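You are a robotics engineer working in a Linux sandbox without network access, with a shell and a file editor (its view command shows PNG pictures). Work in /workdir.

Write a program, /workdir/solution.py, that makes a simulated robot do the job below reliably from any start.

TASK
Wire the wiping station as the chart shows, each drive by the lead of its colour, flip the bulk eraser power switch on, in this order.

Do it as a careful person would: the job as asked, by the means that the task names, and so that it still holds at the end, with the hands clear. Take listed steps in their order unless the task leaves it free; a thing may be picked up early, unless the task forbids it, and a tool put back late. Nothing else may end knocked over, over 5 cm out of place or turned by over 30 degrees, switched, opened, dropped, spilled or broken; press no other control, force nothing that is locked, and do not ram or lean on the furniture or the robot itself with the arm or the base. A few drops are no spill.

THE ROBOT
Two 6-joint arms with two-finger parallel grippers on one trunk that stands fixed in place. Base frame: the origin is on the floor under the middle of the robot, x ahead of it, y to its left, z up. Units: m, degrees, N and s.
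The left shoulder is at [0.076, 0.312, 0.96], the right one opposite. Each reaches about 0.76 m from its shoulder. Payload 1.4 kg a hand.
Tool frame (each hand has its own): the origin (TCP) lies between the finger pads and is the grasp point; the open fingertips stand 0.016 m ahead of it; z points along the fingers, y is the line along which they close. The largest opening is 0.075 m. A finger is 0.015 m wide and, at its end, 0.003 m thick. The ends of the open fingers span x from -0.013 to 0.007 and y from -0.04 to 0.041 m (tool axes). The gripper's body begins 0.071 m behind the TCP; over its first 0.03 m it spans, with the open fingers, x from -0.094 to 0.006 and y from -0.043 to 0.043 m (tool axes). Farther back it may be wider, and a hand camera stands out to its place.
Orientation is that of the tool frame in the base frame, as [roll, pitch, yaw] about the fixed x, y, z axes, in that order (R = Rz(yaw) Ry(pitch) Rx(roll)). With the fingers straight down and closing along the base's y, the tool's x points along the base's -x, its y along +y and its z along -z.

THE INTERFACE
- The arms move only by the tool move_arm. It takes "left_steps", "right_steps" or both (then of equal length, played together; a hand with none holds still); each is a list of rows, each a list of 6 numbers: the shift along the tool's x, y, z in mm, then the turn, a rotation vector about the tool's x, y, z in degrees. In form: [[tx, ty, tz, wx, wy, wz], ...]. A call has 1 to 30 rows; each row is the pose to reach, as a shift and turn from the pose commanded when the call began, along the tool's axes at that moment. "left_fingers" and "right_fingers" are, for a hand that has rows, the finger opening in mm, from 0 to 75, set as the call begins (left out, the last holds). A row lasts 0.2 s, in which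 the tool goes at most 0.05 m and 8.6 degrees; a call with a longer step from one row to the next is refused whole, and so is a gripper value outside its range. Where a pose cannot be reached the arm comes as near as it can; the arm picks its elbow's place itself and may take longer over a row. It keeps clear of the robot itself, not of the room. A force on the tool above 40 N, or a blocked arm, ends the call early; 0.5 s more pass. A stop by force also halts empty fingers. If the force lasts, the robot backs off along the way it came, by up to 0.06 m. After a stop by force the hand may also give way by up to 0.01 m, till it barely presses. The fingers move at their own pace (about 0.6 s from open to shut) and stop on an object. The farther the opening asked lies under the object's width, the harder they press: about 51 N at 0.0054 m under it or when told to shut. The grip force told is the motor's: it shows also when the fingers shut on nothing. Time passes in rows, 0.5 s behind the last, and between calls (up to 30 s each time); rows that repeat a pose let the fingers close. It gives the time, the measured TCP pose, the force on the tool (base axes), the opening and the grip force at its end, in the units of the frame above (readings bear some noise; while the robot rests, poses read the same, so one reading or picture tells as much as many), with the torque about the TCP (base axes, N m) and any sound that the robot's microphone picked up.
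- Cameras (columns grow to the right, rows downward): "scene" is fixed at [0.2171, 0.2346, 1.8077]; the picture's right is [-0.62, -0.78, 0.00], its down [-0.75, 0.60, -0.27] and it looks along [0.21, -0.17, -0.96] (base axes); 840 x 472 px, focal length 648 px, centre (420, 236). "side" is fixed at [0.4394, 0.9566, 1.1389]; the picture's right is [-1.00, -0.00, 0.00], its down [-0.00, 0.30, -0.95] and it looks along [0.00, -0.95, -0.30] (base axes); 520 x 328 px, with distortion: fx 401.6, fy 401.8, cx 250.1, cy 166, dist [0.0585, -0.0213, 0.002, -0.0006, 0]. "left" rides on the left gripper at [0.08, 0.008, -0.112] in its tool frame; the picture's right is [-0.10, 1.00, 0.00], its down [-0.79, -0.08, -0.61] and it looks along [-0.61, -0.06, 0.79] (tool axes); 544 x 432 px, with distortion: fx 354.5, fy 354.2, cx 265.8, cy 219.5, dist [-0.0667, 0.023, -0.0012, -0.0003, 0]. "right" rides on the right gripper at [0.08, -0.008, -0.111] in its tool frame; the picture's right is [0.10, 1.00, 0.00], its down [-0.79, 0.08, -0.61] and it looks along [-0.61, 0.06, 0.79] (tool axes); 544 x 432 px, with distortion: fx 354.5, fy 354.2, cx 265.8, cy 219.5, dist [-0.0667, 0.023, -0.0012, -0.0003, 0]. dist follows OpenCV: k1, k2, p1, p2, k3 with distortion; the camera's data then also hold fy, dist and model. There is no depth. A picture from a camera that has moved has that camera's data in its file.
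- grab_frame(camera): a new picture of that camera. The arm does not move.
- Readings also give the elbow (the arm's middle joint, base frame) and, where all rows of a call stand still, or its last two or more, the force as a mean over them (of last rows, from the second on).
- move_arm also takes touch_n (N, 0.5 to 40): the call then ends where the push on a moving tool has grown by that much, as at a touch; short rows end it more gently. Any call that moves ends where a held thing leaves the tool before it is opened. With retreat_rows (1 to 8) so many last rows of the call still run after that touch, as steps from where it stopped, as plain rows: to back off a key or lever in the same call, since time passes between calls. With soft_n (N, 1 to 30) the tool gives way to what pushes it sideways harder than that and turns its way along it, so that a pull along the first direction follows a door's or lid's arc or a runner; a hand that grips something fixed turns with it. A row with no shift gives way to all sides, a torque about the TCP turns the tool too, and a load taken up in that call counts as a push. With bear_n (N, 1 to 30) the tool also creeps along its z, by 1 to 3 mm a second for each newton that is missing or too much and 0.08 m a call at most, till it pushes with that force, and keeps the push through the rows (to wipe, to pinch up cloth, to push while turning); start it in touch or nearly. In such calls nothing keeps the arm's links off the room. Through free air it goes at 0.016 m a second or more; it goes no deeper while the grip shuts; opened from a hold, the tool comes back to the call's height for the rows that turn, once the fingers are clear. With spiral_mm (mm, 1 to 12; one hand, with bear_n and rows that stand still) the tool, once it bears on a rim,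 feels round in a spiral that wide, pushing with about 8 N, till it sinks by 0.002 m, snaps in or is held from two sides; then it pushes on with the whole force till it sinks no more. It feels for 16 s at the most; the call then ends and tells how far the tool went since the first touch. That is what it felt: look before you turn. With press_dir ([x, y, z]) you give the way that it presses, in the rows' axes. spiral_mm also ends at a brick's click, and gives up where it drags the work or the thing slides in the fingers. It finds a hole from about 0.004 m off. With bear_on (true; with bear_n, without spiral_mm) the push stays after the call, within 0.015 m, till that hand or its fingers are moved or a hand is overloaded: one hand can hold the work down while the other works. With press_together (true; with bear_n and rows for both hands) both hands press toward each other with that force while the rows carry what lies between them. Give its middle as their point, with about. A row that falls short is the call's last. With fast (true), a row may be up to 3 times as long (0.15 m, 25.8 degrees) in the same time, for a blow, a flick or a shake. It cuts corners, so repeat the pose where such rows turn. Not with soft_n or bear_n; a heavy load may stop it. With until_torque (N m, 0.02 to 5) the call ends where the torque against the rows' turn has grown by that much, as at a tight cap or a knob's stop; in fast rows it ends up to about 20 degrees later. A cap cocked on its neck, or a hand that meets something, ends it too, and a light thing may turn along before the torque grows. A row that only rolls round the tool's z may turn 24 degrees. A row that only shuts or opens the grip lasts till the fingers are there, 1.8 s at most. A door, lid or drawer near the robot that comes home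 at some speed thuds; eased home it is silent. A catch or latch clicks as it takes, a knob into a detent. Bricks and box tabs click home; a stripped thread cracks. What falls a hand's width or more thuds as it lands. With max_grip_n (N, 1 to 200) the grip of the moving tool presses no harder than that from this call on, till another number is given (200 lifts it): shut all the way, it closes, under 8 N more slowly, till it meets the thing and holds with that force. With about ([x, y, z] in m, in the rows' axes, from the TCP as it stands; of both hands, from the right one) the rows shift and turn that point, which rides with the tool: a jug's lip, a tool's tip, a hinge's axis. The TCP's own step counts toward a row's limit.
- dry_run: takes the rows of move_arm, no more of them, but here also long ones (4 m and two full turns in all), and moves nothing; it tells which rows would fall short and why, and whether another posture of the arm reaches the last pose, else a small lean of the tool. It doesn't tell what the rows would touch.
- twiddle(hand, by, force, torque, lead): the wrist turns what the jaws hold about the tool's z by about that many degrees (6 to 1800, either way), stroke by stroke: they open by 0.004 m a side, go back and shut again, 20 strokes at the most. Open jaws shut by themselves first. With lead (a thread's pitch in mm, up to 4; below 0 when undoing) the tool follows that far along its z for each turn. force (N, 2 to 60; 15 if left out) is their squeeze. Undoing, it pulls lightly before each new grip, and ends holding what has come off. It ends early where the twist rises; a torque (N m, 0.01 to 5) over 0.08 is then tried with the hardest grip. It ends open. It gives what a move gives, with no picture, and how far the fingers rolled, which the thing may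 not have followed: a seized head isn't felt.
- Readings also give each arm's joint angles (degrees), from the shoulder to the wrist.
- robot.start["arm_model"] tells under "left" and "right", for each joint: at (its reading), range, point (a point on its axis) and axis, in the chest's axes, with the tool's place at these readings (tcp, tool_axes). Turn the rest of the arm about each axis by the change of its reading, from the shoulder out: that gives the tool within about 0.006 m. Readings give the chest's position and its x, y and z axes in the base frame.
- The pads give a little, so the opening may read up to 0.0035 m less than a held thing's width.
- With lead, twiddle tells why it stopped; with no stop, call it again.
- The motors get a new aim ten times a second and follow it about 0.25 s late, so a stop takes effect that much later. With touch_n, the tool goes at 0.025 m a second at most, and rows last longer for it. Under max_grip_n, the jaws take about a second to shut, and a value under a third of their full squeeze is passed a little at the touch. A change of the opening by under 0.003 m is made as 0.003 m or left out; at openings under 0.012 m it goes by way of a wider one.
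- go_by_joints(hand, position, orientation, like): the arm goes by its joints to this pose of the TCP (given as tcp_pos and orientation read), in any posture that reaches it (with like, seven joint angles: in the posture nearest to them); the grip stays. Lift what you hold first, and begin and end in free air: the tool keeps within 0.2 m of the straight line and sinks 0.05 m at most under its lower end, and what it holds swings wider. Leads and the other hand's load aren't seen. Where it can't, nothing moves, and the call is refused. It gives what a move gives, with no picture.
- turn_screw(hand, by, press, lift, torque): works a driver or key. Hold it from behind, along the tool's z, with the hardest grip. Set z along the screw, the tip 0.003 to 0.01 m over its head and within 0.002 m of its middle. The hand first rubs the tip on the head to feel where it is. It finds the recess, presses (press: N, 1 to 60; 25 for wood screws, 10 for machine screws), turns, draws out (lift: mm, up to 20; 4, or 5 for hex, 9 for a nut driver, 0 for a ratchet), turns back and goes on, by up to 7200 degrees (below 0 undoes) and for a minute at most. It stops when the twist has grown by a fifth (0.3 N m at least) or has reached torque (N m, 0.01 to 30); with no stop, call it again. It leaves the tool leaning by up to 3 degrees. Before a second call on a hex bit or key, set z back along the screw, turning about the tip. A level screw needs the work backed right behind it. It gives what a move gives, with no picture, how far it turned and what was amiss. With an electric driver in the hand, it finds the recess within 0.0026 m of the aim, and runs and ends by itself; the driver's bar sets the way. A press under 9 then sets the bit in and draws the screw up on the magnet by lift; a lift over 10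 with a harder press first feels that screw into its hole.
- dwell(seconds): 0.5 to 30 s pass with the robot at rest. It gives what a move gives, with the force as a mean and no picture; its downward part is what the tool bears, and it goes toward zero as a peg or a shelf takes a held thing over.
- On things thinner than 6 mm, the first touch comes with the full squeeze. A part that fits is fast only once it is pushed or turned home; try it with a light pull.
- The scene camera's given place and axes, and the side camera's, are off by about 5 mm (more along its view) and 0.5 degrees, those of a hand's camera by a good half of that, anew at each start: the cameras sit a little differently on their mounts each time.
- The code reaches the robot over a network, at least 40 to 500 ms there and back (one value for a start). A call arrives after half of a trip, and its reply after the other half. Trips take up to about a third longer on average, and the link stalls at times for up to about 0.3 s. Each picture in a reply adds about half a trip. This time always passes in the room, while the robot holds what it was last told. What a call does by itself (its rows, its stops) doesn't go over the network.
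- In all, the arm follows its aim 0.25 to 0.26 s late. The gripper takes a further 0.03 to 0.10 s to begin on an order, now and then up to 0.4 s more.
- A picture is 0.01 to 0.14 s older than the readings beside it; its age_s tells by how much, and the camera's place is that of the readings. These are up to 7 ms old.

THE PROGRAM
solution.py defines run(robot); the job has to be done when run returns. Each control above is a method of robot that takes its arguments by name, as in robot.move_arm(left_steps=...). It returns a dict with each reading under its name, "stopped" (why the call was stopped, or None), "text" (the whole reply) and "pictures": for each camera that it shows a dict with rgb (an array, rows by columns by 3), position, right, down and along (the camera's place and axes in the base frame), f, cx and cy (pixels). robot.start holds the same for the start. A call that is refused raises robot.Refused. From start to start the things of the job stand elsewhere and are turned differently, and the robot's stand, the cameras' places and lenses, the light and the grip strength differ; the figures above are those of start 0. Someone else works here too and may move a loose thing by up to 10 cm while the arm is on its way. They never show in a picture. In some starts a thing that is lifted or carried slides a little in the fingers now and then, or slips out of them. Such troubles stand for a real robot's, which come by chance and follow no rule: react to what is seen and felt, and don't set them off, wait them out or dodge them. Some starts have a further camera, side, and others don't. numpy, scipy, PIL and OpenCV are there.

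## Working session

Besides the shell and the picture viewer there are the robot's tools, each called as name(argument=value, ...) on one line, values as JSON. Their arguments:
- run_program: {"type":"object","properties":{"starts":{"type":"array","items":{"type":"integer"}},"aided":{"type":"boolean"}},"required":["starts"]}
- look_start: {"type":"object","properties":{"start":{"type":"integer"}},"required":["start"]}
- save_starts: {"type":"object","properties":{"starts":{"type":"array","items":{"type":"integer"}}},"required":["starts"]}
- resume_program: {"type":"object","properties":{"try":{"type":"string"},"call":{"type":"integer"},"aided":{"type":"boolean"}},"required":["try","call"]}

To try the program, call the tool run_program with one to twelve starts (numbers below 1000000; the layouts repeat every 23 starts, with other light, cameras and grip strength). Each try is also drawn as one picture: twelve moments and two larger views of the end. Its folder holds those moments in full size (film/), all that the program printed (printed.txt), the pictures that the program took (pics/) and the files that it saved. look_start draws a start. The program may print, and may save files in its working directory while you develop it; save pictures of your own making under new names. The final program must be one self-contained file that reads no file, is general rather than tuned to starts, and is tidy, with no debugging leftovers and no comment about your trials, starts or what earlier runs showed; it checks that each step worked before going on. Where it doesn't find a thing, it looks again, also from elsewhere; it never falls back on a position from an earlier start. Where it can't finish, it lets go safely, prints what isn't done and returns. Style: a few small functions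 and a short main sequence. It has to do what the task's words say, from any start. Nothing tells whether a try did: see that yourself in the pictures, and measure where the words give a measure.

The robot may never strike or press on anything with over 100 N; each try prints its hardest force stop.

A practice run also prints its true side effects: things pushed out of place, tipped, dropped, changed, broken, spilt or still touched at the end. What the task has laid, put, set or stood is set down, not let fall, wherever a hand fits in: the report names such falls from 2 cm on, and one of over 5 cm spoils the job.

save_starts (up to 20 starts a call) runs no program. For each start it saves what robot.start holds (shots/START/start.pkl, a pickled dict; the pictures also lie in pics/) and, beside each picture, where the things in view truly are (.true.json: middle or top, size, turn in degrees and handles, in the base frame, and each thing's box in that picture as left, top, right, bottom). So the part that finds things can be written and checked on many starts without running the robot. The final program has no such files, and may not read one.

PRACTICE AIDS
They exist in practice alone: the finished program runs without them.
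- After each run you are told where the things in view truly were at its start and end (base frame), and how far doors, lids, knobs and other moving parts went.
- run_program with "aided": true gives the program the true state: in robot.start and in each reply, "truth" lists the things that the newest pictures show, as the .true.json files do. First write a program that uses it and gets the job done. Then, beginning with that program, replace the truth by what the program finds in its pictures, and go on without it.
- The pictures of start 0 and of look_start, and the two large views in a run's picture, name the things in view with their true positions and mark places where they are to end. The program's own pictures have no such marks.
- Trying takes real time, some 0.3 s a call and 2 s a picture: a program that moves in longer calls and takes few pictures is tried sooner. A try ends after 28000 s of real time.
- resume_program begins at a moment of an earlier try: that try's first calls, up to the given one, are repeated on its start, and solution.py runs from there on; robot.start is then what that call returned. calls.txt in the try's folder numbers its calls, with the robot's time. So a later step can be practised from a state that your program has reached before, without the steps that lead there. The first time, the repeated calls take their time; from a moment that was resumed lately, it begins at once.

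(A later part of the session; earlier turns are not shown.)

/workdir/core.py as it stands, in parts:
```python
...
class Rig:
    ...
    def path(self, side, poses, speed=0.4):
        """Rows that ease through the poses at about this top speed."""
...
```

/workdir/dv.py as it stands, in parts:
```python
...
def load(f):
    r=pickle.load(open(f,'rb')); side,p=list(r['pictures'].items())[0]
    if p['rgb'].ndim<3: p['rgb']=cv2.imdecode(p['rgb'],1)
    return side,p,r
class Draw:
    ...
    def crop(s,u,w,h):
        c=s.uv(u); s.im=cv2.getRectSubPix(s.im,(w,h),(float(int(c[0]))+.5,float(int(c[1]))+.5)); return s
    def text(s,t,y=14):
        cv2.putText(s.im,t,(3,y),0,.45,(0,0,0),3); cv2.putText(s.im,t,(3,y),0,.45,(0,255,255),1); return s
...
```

View /workdir/tmp/end_a.png

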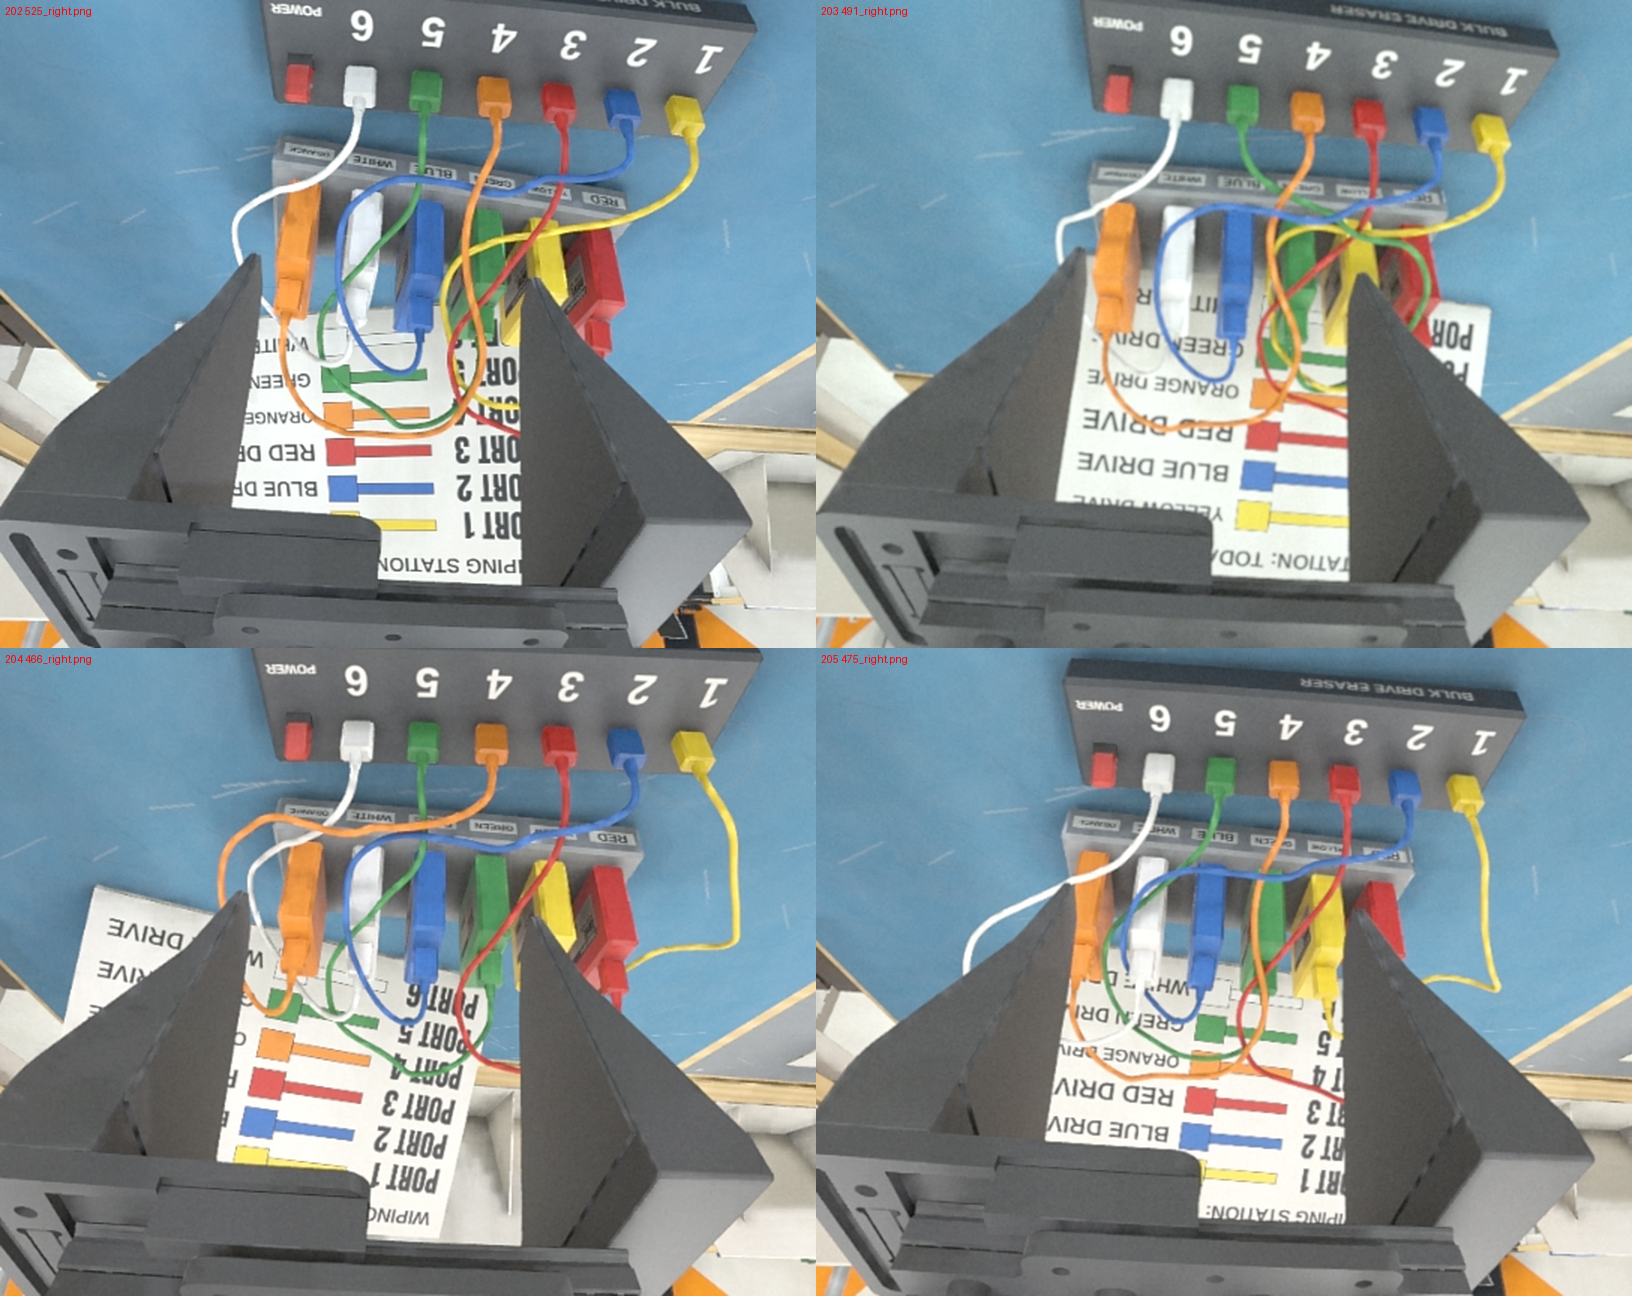

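View /workdir/tmp/end_b.png

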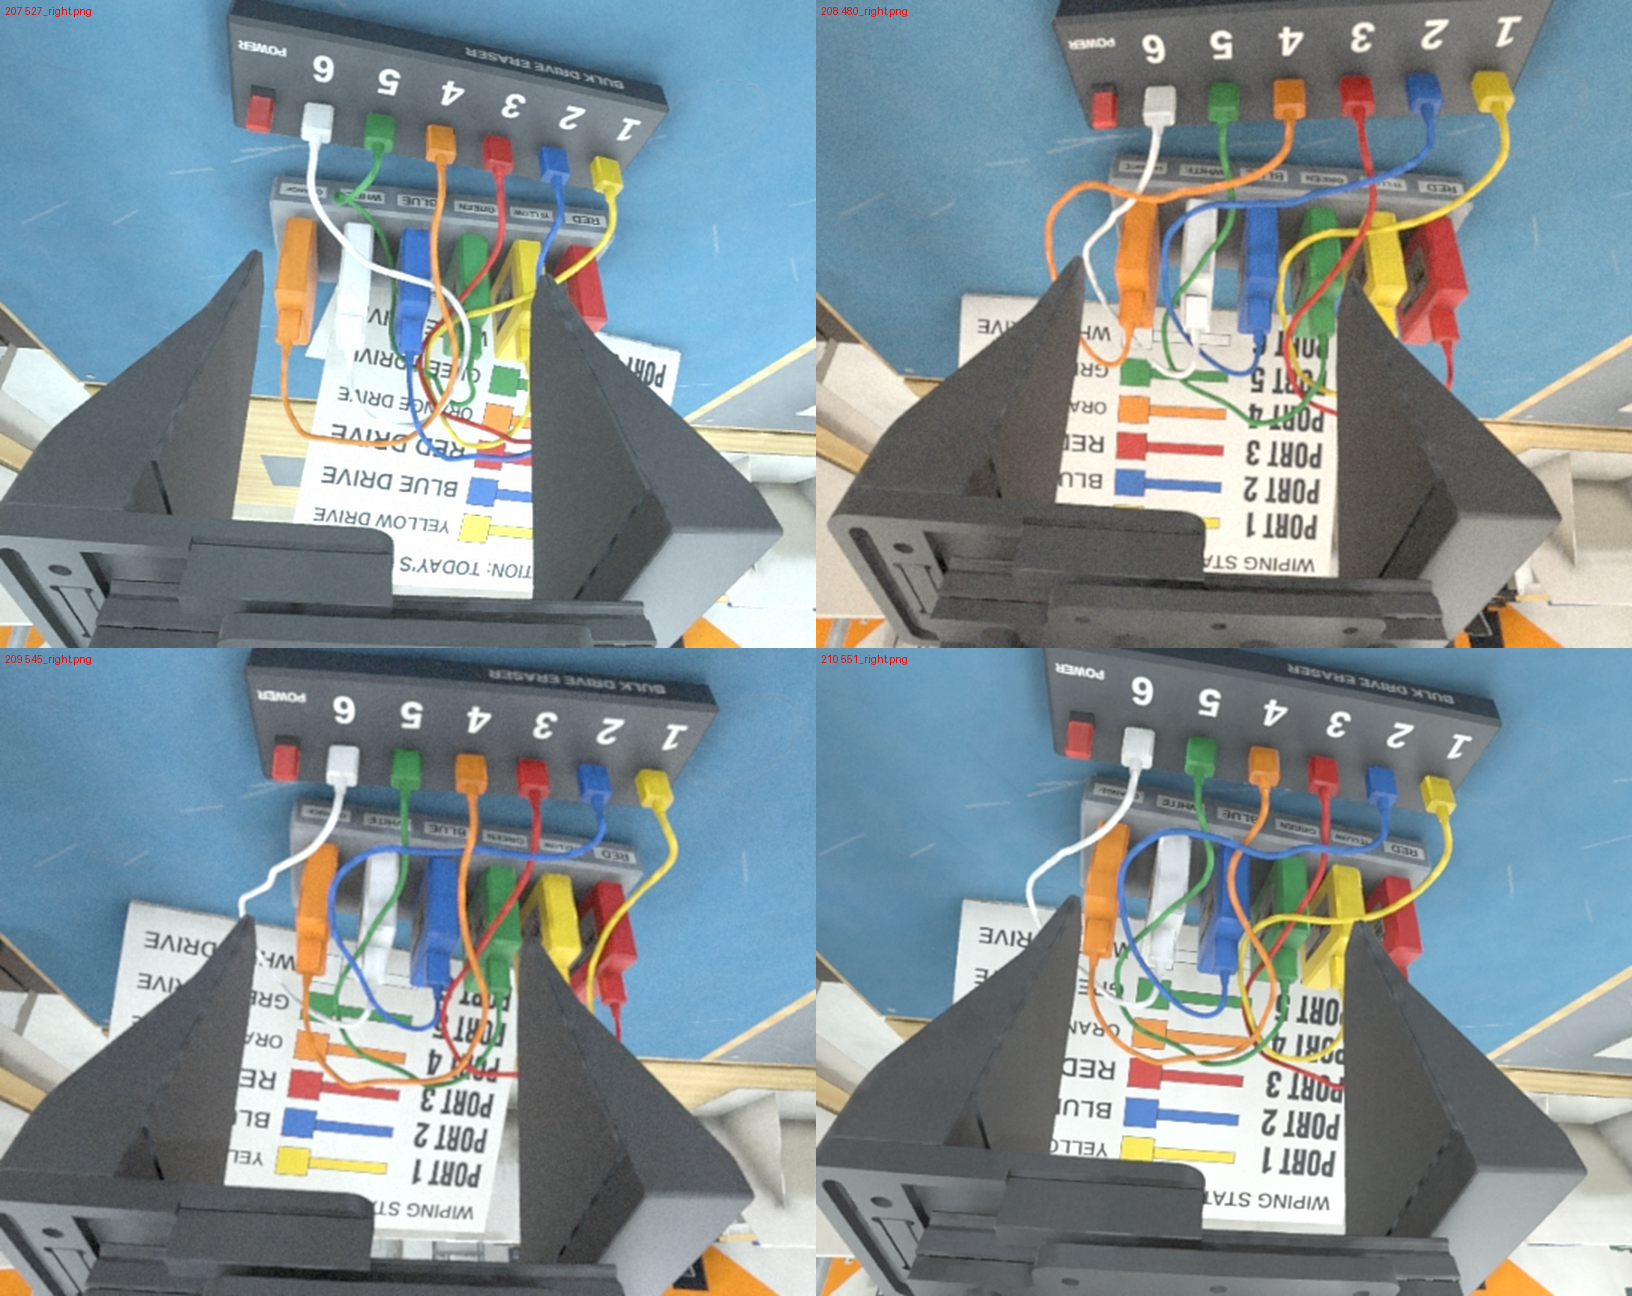

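View /workdir/tmp/end_c.png

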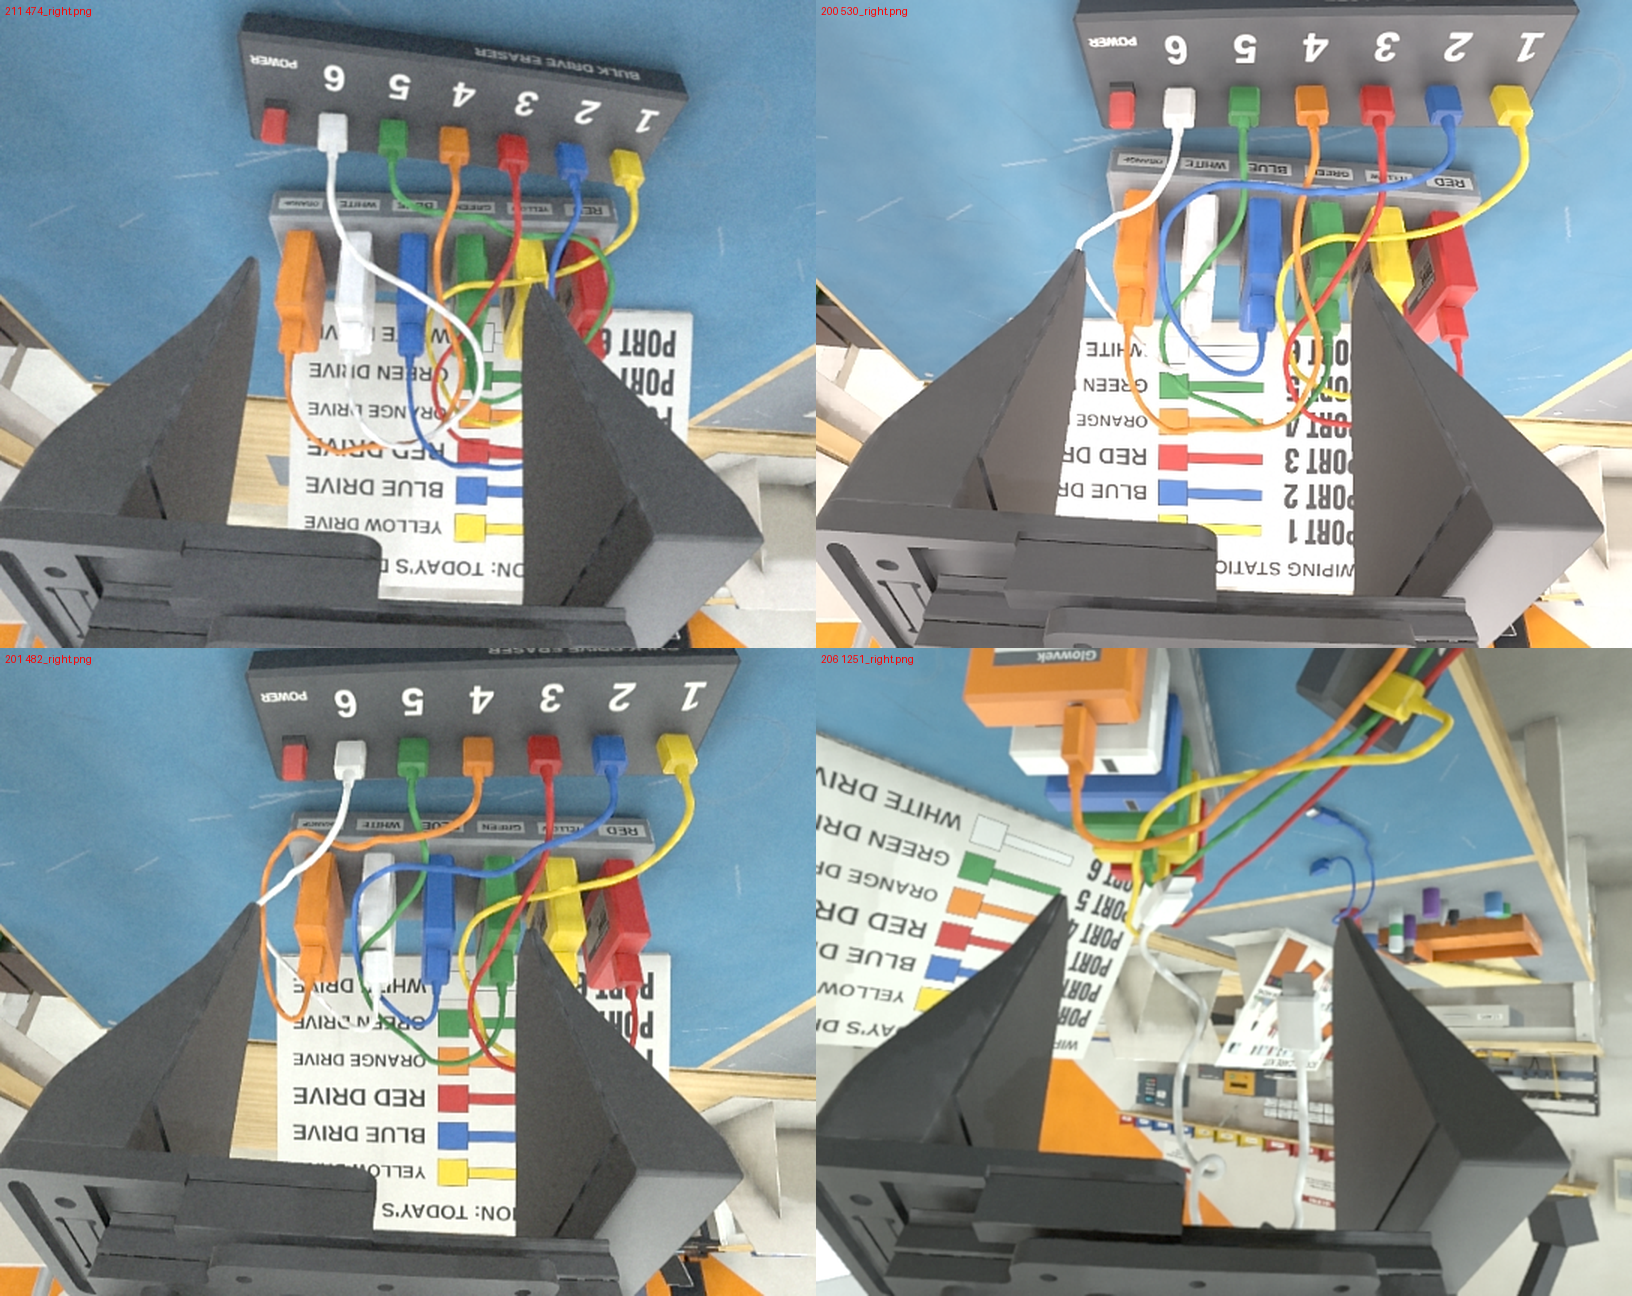

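```bash
cd /workdir; cat > tmp/cl.py <<'EOF'
import sys,glob,json,os,numpy as np
d,a,b=sys.argv[1],float(sys.argv[2]),float(sys.argv[3])
calls=[l.split() for l in open(d+'/calls.txt')]
js=sorted((f for f in glob.glob(d+'/pics/*.json') if 'true' not in f),key=lambda f:int(os.path.basename(f).split('_')[0]))
js=[f for f in js if not os.path.basename(f).startswith('000')]
k=0; out=''; last=0
for c in calls:
    t=float(c[1])
    if c[3]=='grab_frame':
        f=js[k] if k<len(js) else None; k+=1
        if a<=t<=b and f:
            j=json.load(open(f)); print(out,'|',c[0],t,os.path.basename(f)[:-5],np.round(j['position'],3),np.round(j['along'],2))
        out=''
    else: out+=f' {c[3][0]}{t-last:.1f}'
    last=t
print(k,len(js))
EOF
python3 tmp/cl.py runs/037_start208 0 900 | cut -c1-170
```

```text
 g0.9 g0.9 m2.7 m2.3 | 5 6.9 006_left [0.249 0.051 1.034] [ 0.85 -0.07 -0.52]
 m1.3 | 7 8.4 008_left [0.25  0.051 1.034] [ 0.85 -0.07 -0.52]
 m2.7 | 9 11.2 010_left [0.264 0.228 0.995] [ 0.54 -0.83 -0.15]
 m2.6 | 11 14.0 013_left [0.338 0.027 0.892] [0.96 0.27 0.09]
 m1.8 | 13 16.0 015_left [0.296 0.058 1.102] [ 0.98 -0.05 -0.19]
 m1.4 | 15 17.5 017_left [0.295 0.059 1.103] [ 0.98 -0.06 -0.2 ]
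 m2.0 m2.7 | 18 22.3 021_right [0.25  0.029 1.037] [ 0.86  0.08 -0.51]
 m1.8 | 20 24.2 023_right [0.251 0.03  1.037] [ 0.86  0.08 -0.51]
 m2.7 | 22 27.0 026_right [ 0.264 -0.167  0.993] [ 0.53  0.83 -0.16]
 m2.5 | 24 29.6 028_right [0.341 0.111 0.901] [ 0.96 -0.26  0.1 ]
 m2.7 m3.0 | 27 35.4 032_left [0.493 0.464 1.048] [-0.05 -0.53 -0.85]
 m1.4 | 29 36.9 034_left [0.494 0.464 1.051] [-0.05 -0.52 -0.85]
 m5.5 | 31 42.5 037_left [0.352 0.245 0.916] [ 0.03  0.59 -0.81]
 m1.0 m2.3 m1.1 m1.9 m1.5 m1.7 m3.8 d1.7 m2.9 m1.3 d3.6 | 43 65.5 052_right [ 0.448 -0.195  0.997] [-0.23  0.97 -0.08]
 m5.4 | 45 71.1 055_right [ 0.234 -0.136  0.996] [ 0.63  0.77 -0.1 ]
 m7.6 m1.3 | 48 80.1 059_right [ 0.286 -0.06   0.877] [0.71 0.68 0.18]
 m3.1 m1.2 m1.7 d3.7 | 53 89.9 066_left [0.433 0.271 0.997] [-0.18 -0.98 -0.12]
 m5.4 | 55 95.5 069_left [0.225 0.197 0.994] [ 0.68 -0.71 -0.14]
 m7.7 m1.1 | 58 104.4 073_left [0.295 0.14  0.875] [ 0.73 -0.67  0.13]
 m2.9 m1.0 | 61 108.5 076_left [0.366 0.142 0.888] [ 1.   -0.06  0.06]
 m1.2 | 63 109.9 079_left [0.416 0.144 0.873] [ 1.   -0.03  0.09]
 m4.2 | 65 114.2 081_left [0.421 0.143 0.858] [ 0.99 -0.04  0.1 ]
 m4.1 | 67 118.4 084_left [0.414 0.142 0.854] [ 0.99 -0.04  0.1 ]
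 m3.1 m0.9 m2.6 m2.3 m1.3 | 73 128.7 091_right [0.244 0.13  0.827] [0.97 0.2  0.11]
 m1.3 | 75 130.1 093_right [0.289 0.132 0.808] [0.97 0.2  0.11]
 m4.3 | 77 134.6 096_right [0.291 0.137 0.789] [0.97 0.22 0.11]
 m4.7 | 79 139.4 098_right [0.281 0.136 0.786] [0.97 0.21 0.12]
 m3.0 m0.9 m3.9 m2.8 | 84 150.2 105_left [0.493 0.466 1.05 ] [-0.05 -0.53 -0.85]
 m1.3 | 86 151.7 107_left [0.494 0.466 1.05 ] [-0.05 -0.53 -0.85]
 m5.3 | 88 157.2 109_left [0.437 0.323 0.926] [ 0.04  0.6  -0.8 ]
 m1.5 m2.3 m1.6 m1.8 m1.5 m1.2 m3.9 d1.6 m2.9 m1.4 d3.6 | 100 180.7 124_right [ 0.449 -0.196  0.997] [-0.23  0.97 -0.08]
 m5.4 | 102 186.3 126_right [ 0.235 -0.135  0.995] [ 0.64  0.76 -0.1 ]
 m7.6 m1.1 | 105 195.1 130_right [ 0.291 -0.07   0.889] [0.67 0.72 0.17]
 m3.1 m1.3 m1.6 d3.7 | 110 204.9 136_left [0.431 0.27  0.994] [-0.18 -0.98 -0.11]
 m5.6 | 112 210.7 139_left [0.225 0.197 0.994] [ 0.69 -0.71 -0.14]
 m8.1 m1.1 | 115 220.0 142_left [0.272 0.101 0.875] [ 0.87 -0.47  0.14]
 m2.9 m1.1 | 118 224.1 146_left [0.359 0.187 0.891] [ 1.   -0.07  0.06]
 m1.3 | 120 225.6 148_left [0.413 0.188 0.874] [ 1.   -0.03  0.08]
 m4.2 | 122 230.0 150_left [0.419 0.186 0.859] [ 0.99 -0.04  0.1 ]
 m4.0 | 124 234.2 152_left [0.412 0.186 0.855] [ 0.99 -0.04  0.1 ]
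 m3.0 m1.4 m2.4 m2.3 m1.2 | 130 244.7 159_right [0.258 0.054 0.827] [0.97 0.2  0.12]
 m1.3 | 132 246.2 161_right [0.304 0.057 0.808] [0.97 0.21 0.12]
 m4.4 | 134 250.8 164_right [0.307 0.06  0.789] [0.97 0.23 0.12]
 m4.4 | 136 255.4 166_right [0.305 0.058 0.789] [0.97 0.22 0.12]
 m4.2 | 138 259.8 168_right [0.296 0.058 0.784] [0.97 0.22 0.13]
 m3.0 m0.9 m3.5 m2.8 | 143 270.2 174_left [0.492 0.466 1.05 ] [-0.05 -0.53 -0.85]
 m1.3 | 145 271.6 176_left [0.493 0.466 1.053] [-0.06 -0.53 -0.85]
 m5.3 | 147 277.1 178_left [0.457 0.257 0.913] [ 0.08  0.58 -0.81]
 m1.5 m2.3 m1.2 m1.8 m1.5 m1.7 m3.6 d1.7 m2.8 m1.3 d3.7 | 159 300.3 192_right [ 0.45  -0.196  0.997] [-0.23  0.97 -0.08]
 m6.0 | 161 306.4 194_right [ 0.236 -0.136  0.995] [ 0.64  0.76 -0.1 ]
 m8.5 m1.2 | 164 316.3 198_right [ 0.288 -0.066  0.874] [0.69 0.7  0.17]
 m3.1 m1.5 m1.7 d3.6 | 169 326.4 203_left [0.433 0.271 0.994] [-0.18 -0.98 -0.12]
 m6.1 | 171 332.6 205_left [0.226 0.198 0.996] [ 0.68 -0.72 -0.14]
 m5.2 | 173 337.9 208_left [0.224 0.198 0.997] [ 0.7  -0.7  -0.15]
 m6.2 | 175 344.2 210_left [0.43  0.271 1.004] [-0.16 -0.98 -0.12]
 m9.9 m1.0 | 178 355.3 213_left [0.277 0.113 0.879] [ 0.85 -0.52  0.13]
 m2.7 m1.0 | 181 359.2 217_left [0.368 0.099 0.888] [ 1.   -0.05  0.06]
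 m1.3 | 183 360.6 219_left [0.419 0.102 0.874] [ 1.   -0.03  0.08]
 m4.4 | 185 365.1 221_left [0.423 0.099 0.862] [ 0.99 -0.04  0.09]
 m4.5 | 187 369.8 223_left [0.422 0.097 0.862] [ 0.99 -0.04  0.09]
 m4.0 | 189 374.0 225_left [0.416 0.097 0.856] [ 0.99 -0.04  0.1 ]
 m3.0 m1.4 m2.8 m2.1 m1.3 | 195 384.7 232_right [ 0.274 -0.021  0.824] [0.97 0.21 0.12]
 m1.3 | 197 386.2 234_right [ 0.317 -0.02   0.804] [0.97 0.22 0.12]
 m4.4 | 199 390.7 236_right [ 0.322 -0.016  0.784] [0.96 0.23 0.13]
 m4.4 | 201 395.3 238_right [ 0.311 -0.019  0.781] [0.97 0.23 0.13]
 m3.1 m0.8 m3.1 m2.8 | 206 405.3 244_left [0.492 0.466 1.051] [-0.06 -0.53 -0.85]
 m1.3 | 208 406.7 246_left [0.493 0.466 1.051] [-0.06 -0.53 -0.85]
 m3.0 m2.9 | 211 412.7 249_right [ 0.489 -0.375  1.048] [ 0.03  0.56 -0.83]
 m1.4 | 213 414.2 251_right [ 0.489 -0.375  1.05 ] [ 0.03  0.56 -0.83]
 m5.9 | 215 420.2 254_right [ 0.601 -0.122  0.935] [-0.09 -0.56 -0.83]
 m1.1 m2.3 m1.1 m1.9 m1.4 m1.9 m4.0 d1.7 m3.0 m1.2 d3.7 | 227 443.6 267_left [0.432 0.271 0.994] [-0.18 -0.98 -0.11]
 m5.8 | 229 449.6 269_left [0.225 0.198 0.992] [ 0.68 -0.72 -0.14]
 m7.8 m1.1 | 232 458.6 272_left [0.296 0.139 0.878] [ 0.67 -0.73  0.14]
 m3.2 m1.3 m1.9 d3.6 | 237 468.8 278_right [ 0.448 -0.195  0.996] [-0.24  0.97 -0.08]
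 m5.6 | 239 474.6 280_right [ 0.236 -0.135  0.994] [ 0.64  0.76 -0.1 ]
 m8.0 m1.2 | 242 484.0 283_right [ 0.268 -0.027  0.882] [0.86 0.49 0.16]
 m3.1 m1.0 | 245 488.3 286_left [0.375 0.056 0.889] [ 1.   -0.05  0.06]
 m1.3 | 247 489.7 288_left [0.423 0.057 0.876] [ 1.   -0.03  0.09]
 m4.4 | 249 494.2 291_left [0.432 0.055 0.859] [ 0.99 -0.04  0.09]
 m4.4 | 251 498.8 293_left [0.432 0.054 0.858] [ 0.99 -0.04  0.1 ]
 m4.2 | 253 503.2 295_left [0.424 0.05  0.853] [ 0.99 -0.03  0.11]
 m3.1 m1.3 m3.1 m2.3 m1.2 | 259 514.4 301_right [0.25  0.088 0.824] [0.97 0.2  0.11]
 m1.3 | 261 515.9 303_right [0.292 0.093 0.805] [0.97 0.2  0.11]
 m4.3 | 263 520.3 306_right [0.295 0.097 0.788] [0.97 0.22 0.11]
 m4.6 | 265 525.0 308_right [0.295 0.096 0.788] [0.97 0.23 0.12]
 m4.5 | 267 529.7 310_right [0.286 0.095 0.784] [0.97 0.21 0.13]
 m3.0 | 269 532.9 312_right [0.286 0.096 0.786] [0.97 0.23 0.11]
 m3.1 m1.4 m3.6 m2.9 | 274 544.0 317_right [ 0.489 -0.374  1.049] [ 0.04  0.56 -0.83]
 m1.4 | 276 545.5 319_right [ 0.489 -0.374  1.049] [ 0.03  0.56 -0.83]
 m4.8 | 278 550.5 322_right [ 0.382 -0.212  0.927] [ 0.09 -0.58 -0.81]
 m1.5 m2.2 m1.2 m2.0 m1.4 m1.3 m3.7 d1.6 m3.1 m1.2 d3.7 | 290 573.5 334_left [0.432 0.272 0.995] [-0.17 -0.98 -0.12]
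 m6.7 | 292 580.3 337_left [0.224 0.197 0.995] [ 0.69 -0.71 -0.14]
 m8.1 m1.6 | 295 590.1 340_left [0.296 0.147 0.857] [ 0.64 -0.76  0.14]
 m1.4 m1.1 m1.9 d3.6 | 300 598.2 345_left [0.431 0.269 0.994] [-0.17 -0.98 -0.12]
 m6.6 | 302 604.9 347_left [0.225 0.197 0.996] [ 0.69 -0.71 -0.14]
 m8.2 m1.2 | 305 614.5 351_left [0.289 0.145 0.855] [ 0.67 -0.74  0.13]
 m3.1 m1.3 m1.8 d3.7 | 310 624.5 356_right [ 0.449 -0.194  0.997] [-0.23  0.97 -0.08]
 m5.8 | 312 630.5 358_right [ 0.236 -0.135  0.996] [ 0.63  0.77 -0.1 ]
 m9.2 m1.2 | 315 641.1 361_right [ 0.279 -0.043  0.883] [0.83 0.53 0.17]
 m1.2 m3.1 m1.3 | 319 646.8 366_right [ 0.285 -0.04   0.884] [0.83 0.53 0.17]
 m3.2 m1.1 | 322 651.3 369_left [0.377 0.014 0.893] [ 1.   -0.04  0.07]
 m1.3 | 324 652.7 371_left [0.426 0.014 0.876] [ 1.   -0.02  0.09]
 m4.3 | 326 657.2 373_left [0.426 0.011 0.856] [ 0.99 -0.04  0.1 ]
 m4.5 | 328 661.8 375_left [0.422 0.009 0.856] [ 1.   -0.04  0.09]
 m3.1 | 330 665.1 377_left [0.422 0.009 0.851] [ 0.99 -0.04  0.1 ]
 m3.1 | 332 668.4 379_left [0.421 0.008 0.85 ] [ 0.99 -0.03  0.11]
 m3.0 m1.4 m3.4 m2.2 m1.3 | 338 679.8 386_right [ 0.278 -0.061  0.824] [0.97 0.2  0.12]
 m1.5 | 340 681.5 388_right [ 0.322 -0.056  0.802] [0.97 0.21 0.12]
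 m4.3 | 342 685.9 390_right [ 0.333 -0.053  0.785] [0.97 0.22 0.13]
 m4.5 | 344 690.5 392_right [ 0.322 -0.055  0.782] [0.97 0.22 0.13]
 m3.1 m1.3 m3.1 m2.9 | 349 701.0 397_right [ 0.488 -0.376  1.05 ] [ 0.03  0.56 -0.83]
 m1.5 | 351 702.7 399_right [ 0.488 -0.376  1.051] [ 0.03  0.56 -0.83]
 m4.4 | 353 707.3 401_right [ 0.493 -0.18   0.931] [ 0.23 -0.55 -0.81]
 m1.0 m2.3 m1.2 m1.7 m1.5 m1.2 m3.3 d1.6 m2.9 m1.4 d3.6 | 365 729.2 414_left [0.433 0.271 0.993] [-0.18 -0.98 -0.12]
 m6.6 | 367 735.9 416_left [0.225 0.197 0.994] [ 0.69 -0.71 -0.14]
 m9.6 m1.1 | 370 746.8 419_left [0.293 0.146 0.881] [ 0.67 -0.73  0.13]
 m3.1 m1.2 m1.9 d3.6 | 375 756.8 425_right [ 0.449 -0.195  0.996] [-0.23  0.97 -0.08]
 m6.8 | 377 763.7 427_right [ 0.235 -0.134  0.996] [ 0.64  0.76 -0.1 ]
 m7.8 m0.9 d3.6 | 381 776.1 431_right [ 0.233 -0.134  0.998] [ 0.65  0.75 -0.1 ]
 m5.8 | 383 782.1 433_right [ 0.451 -0.194  1.006] [-0.23  0.97 -0.08]
 m6.2 | 385 788.4 435_right [ 0.424 -0.197  1.011] [-0.24  0.97 -0.08]
 m6.7 | 387 795.2 437_right [ 0.205 -0.136  1.018] [ 0.63  0.77 -0.1 ]
 m9.8 m1.0 | 390 806.1 441_right [ 0.284 -0.059  0.868] [0.74 0.65 0.17]
 m3.0 m1.0 | 393 810.3 444_left [ 0.382 -0.029  0.89 ] [ 1.   -0.04  0.06]
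 m1.2 | 395 811.7 446_left [ 0.429 -0.031  0.88 ] [ 0.99 -0.03  0.1 ]
 m4.3 | 397 816.2 448_left [ 0.432 -0.033  0.862] [ 0.99 -0.05  0.1 ]
 m4.3 | 399 820.6 450_left [ 0.425 -0.034  0.857] [ 0.99 -0.04  0.11]
 m3.1 m1.3 m3.5 m2.2 m1.3 | 405 832.2 456_right [0.264 0.015 0.826] [0.97 0.2  0.12]
 m1.3 | 407 833.6 458_right [0.305 0.014 0.804] [0.97 0.2  0.11]
 m4.5 | 409 838.2 460_right [0.31  0.021 0.788] [0.97 0.21 0.13]
 m4.7 | 411 843.1 462_right [0.298 0.021 0.784] [0.97 0.21 0.13]
 m3.1 m1.3 m3.3 m1.9 m1.2 | 417 854.1 469_right [ 0.268 -0.087  0.814] [0.97 0.24 0.02]
 m3.3 | 419 857.5 471_right [ 0.303 -0.094  0.794] [0.97 0.23 0.06]
 m3.3 m1.1 m3.7 m1.0 m2.4 m1.9 | 426 871.0 478_right [0.257 0.    1.05 ] [ 0.87  0.06 -0.49]
 m1.4 | 428 872.5 480_right [2.57e-01 1.00e-03 1.05e+00] [ 0.87  0.05 -0.5 ]
135 135
```

```bash
cd /workdir; python3 - <<'EOF'
from PIL import Image
import numpy as np,glob,os
o=Image.new('RGB',(1500,1000))
for i,(s,box) in enumerate([(208,(200,150,300,250)),(201,(200,160,300,260)),(202,(190,150,290,250)),(204,(190,160,290,260)),(209,(200,160,300,260)),(211,(185,170,285,270))]):
    fs=sorted(glob.glob(f'runs/037_start{s}/pics/*_right.png'),key=lambda f:int(os.path.basename(f).split('_')[0]))
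    o.paste(Image.open(fs[-1]).convert('RGB').crop(box).resize((500,500),Image.LANCZOS),(500*(i%3),500*(i//3)))
o.save('tmp/whitezoom.png')
EOF
```

```text
(no output)
```

View /workdir/tmp/whitezoom.png

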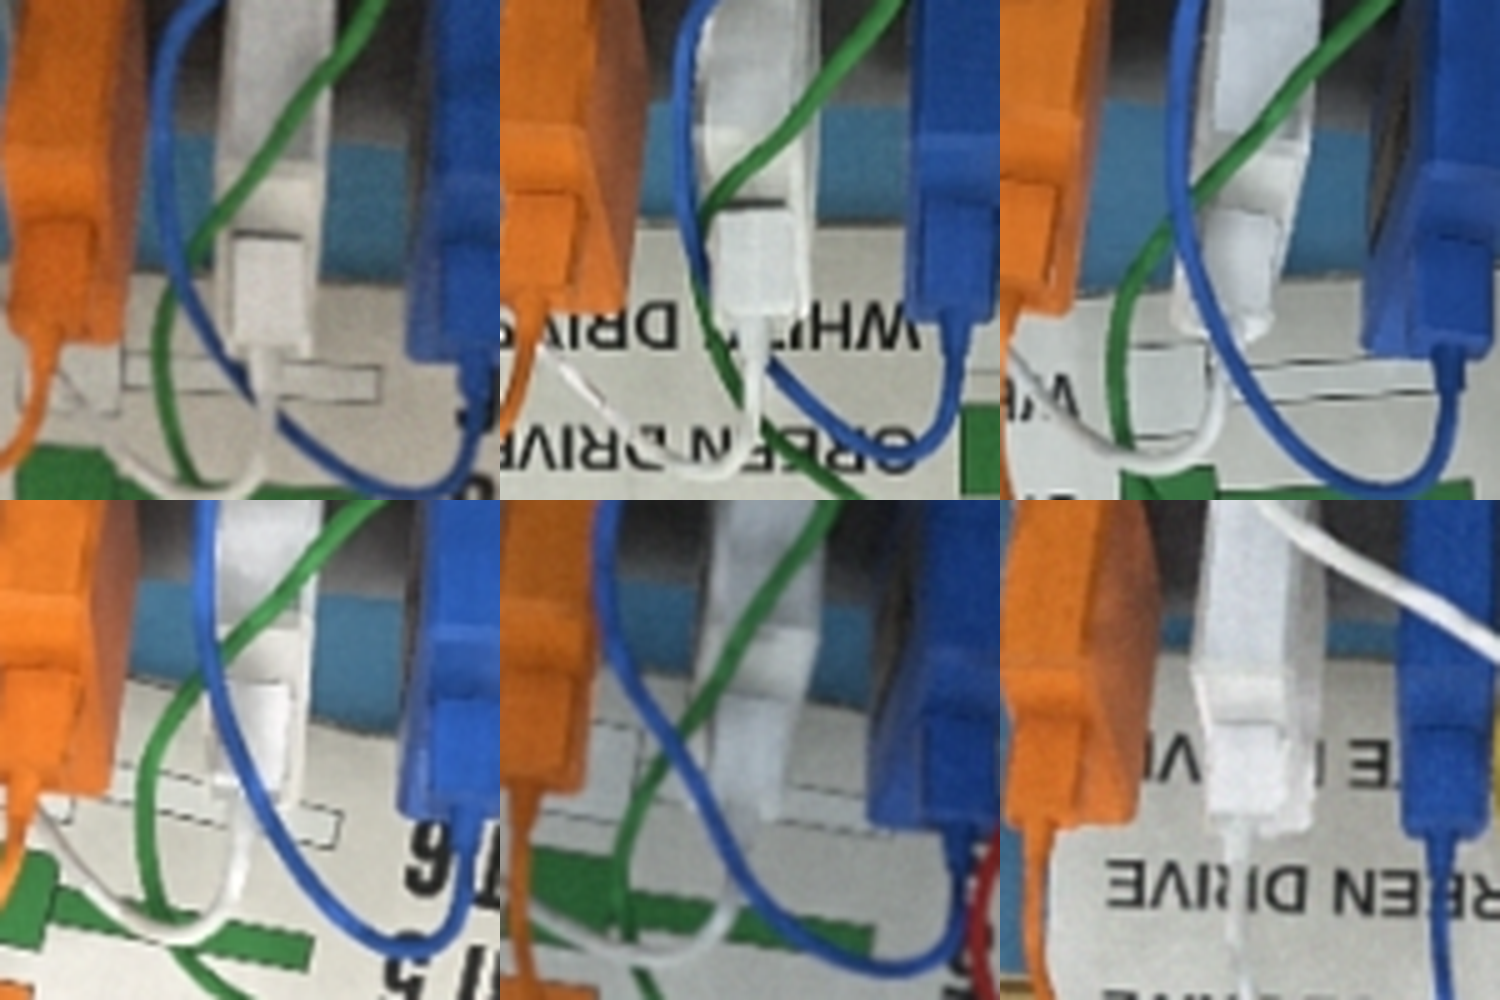

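```bash
cd /workdir; ls -l --time-style=full-iso runs/037_start206/pics/{006_left,1251_right}.png runs/037_start208/pics/{006_left,480_right}.png runs/037_start20{0,6,8}/solution.py runs/037_start20{0,6,8}/calls.txt runs/036_*/calls.txt | awk '{print $6,$7,$9}'; for d in runs/036_*; do echo $d $(tail -1 $d/calls.txt); done; python3 tmp/cl.py runs/037_start201 0 900 | grep -n -A9 -E "left \[ ?0\.3[5-9][0-9]* +-?0\.0[0-3]" | cut -c1-150 | head -50
```

```text
1970-01-01 00:00:00.000000000 runs/036_start100/calls.txt
1970-01-01 00:00:00.000000000 runs/036_start103/calls.txt
1970-01-01 00:00:00.000000000 runs/036_start116/calls.txt
1970-01-01 00:00:00.000000000 runs/036_start120/calls.txt
1970-01-01 00:00:00.000000000 runs/036_start138/calls.txt
1970-01-01 00:00:00.000000000 runs/036_start148/calls.txt
1970-01-01 00:00:00.000000000 runs/036_start149/calls.txt
1970-01-01 00:00:00.000000000 runs/036_start152/calls.txt
1970-01-01 00:00:00.000000000 runs/036_start155/calls.txt
1970-01-01 00:00:00.000000000 runs/036_start48/calls.txt
1970-01-01 00:00:00.000000000 runs/036_start60/calls.txt
1970-01-01 00:00:00.000000000 runs/036_start64/calls.txt
1970-01-01 00:00:00.000000000 runs/037_start200/calls.txt
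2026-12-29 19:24:40.789265870 runs/037_start200/solution.py
1970-01-01 00:00:00.000000000 runs/037_start206/calls.txt
1970-01-01 00:00:00.000000000 runs/037_start206/pics/006_left.png
1970-01-01 00:00:00.000000000 runs/037_start206/pics/1251_right.png
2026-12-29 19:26:12.099735347 runs/037_start206/solution.py
1970-01-01 00:00:00.000000000 runs/037_start208/calls.txt
1970-01-01 00:00:00.000000000 runs/037_start208/pics/006_left.png
1970-01-01 00:00:00.000000000 runs/037_start208/pics/480_right.png
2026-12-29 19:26:12.707690550 runs/037_start208/solution.py
runs/036_start100 456 960.0 s move_arm
runs/036_start103 472 1061.8 s move_arm
runs/036_start116 471 925.5 s move_arm
runs/036_start120 498 943.0 s move_arm
runs/036_start138 495 939.4 s move_arm
runs/036_start148 458 855.5 s move_arm
runs/036_start149 438 811.0 s move_arm
runs/036_start152 546 1041.4 s move_arm
runs/036_start155 461 1084.1 s move_arm
runs/036_start48 510 1010.3 s move_arm
runs/036_start60 502 964.6 s move_arm
runs/036_start64 474 900.2 s move_arm
101: m3.0 m1.0 | 324 625.0 368_left [0.368 0.024 0.891] [1.   0.01 0.07]
102- m1.1 | 326 626.2 370_left [0.422 0.028 0.879] [0.99 0.06 0.1 ]
103- m4.1 | 328 630.4 372_left [0.431 0.024 0.863] [0.99 0.04 0.11]
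104- m4.3 | 330 634.8 375_left [0.43  0.022 0.863] [0.99 0.04 0.11]
105- m4.2 | 332 639.1 377_left [0.422 0.021 0.858] [0.99 0.06 0.12]
106- m3.0 m0.8 m3.1 m2.2 m1.3 | 338 649.6 383_right [0.259 0.081 0.828] [0.97 0.2  0.11]
107- m1.1 | 340 650.8 385_right [0.301 0.079 0.804] [0.98 0.2  0.1 ]
108- m4.3 | 342 655.2 387_right [0.303 0.085 0.786] [0.97 0.22 0.1 ]
109- m4.4 | 344 659.7 389_right [0.303 0.085 0.785] [0.97 0.22 0.1 ]
110- m4.3 | 346 664.1 392_right [0.303 0.084 0.786] [0.97 0.22 0.1 ]
--
123: m3.3 m1.1 | 395 765.0 443_left [ 0.374 -0.022  0.892] [1.   0.01 0.08]
124- m1.1 | 397 766.2 445_left [ 0.428 -0.018  0.88 ] [0.99 0.06 0.11]
125- m4.2 | 399 770.5 447_left [ 0.435 -0.02   0.864] [0.99 0.04 0.11]
126- m4.4 | 401 774.9 449_left [ 0.435 -0.023  0.864] [0.99 0.04 0.11]
127- m4.3 | 403 779.3 452_left [ 0.428 -0.024  0.858] [0.99 0.06 0.11]
128- m2.9 m1.3 m3.2 m2.2 m1.2 | 409 790.2 458_right [ 0.277 -0.071  0.824] [0.98 0.19 0.09]
129- m1.4 | 411 791.6 460_right [ 0.32  -0.069  0.806] [0.97 0.2  0.1 ]
130- m4.3 | 413 796.0 462_right [ 0.322 -0.067  0.784] [0.97 0.22 0.08]
131- m4.4 | 415 800.5 464_right [ 0.323 -0.069  0.784] [0.97 0.23 0.06]
132- m3.0 m1.2 m3.0 m1.8 m1.2 | 421 810.8 470_right [ 0.266 -0.094  0.814] [0.98 0.22 0.  ]
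```

```bash
cd /workdir; cat > tmp/sheet2.py <<'EOF'
import sys,numpy as np
from PIL import Image, ImageDraw
out,d,cols,scale=sys.argv[1],sys.argv[2],int(sys.argv[3]),float(sys.argv[4])
box=eval(sys.argv[5])
tiles=[]
for n in sys.argv[6:]:
    im=Image.open(f'{d}/pics/{n}.png').convert('RGB').crop(box).rotate(180)
    im=im.resize((int(im.width*scale),int(im.height*scale)),Image.LANCZOS)
    ImageDraw.Draw(im).text((5,5),n,fill=(255,0,0)); tiles.append(im)
w,h=tiles[0].size
o=Image.new('RGB',(w*cols,h*((len(tiles)+cols-1)//cols)))
for i,t in enumerate(tiles): o.paste(t,(w*(i%cols),h*(i//cols)))
o.save(out)
EOF
python3 tmp/sheet2.py tmp/w208.png runs/037_start208 4 1.4 "(130,40,430,300)" 373_left 375_left 377_left 379_left 386_right 444_left 446_left 450_left
```

```text
(no output)
```

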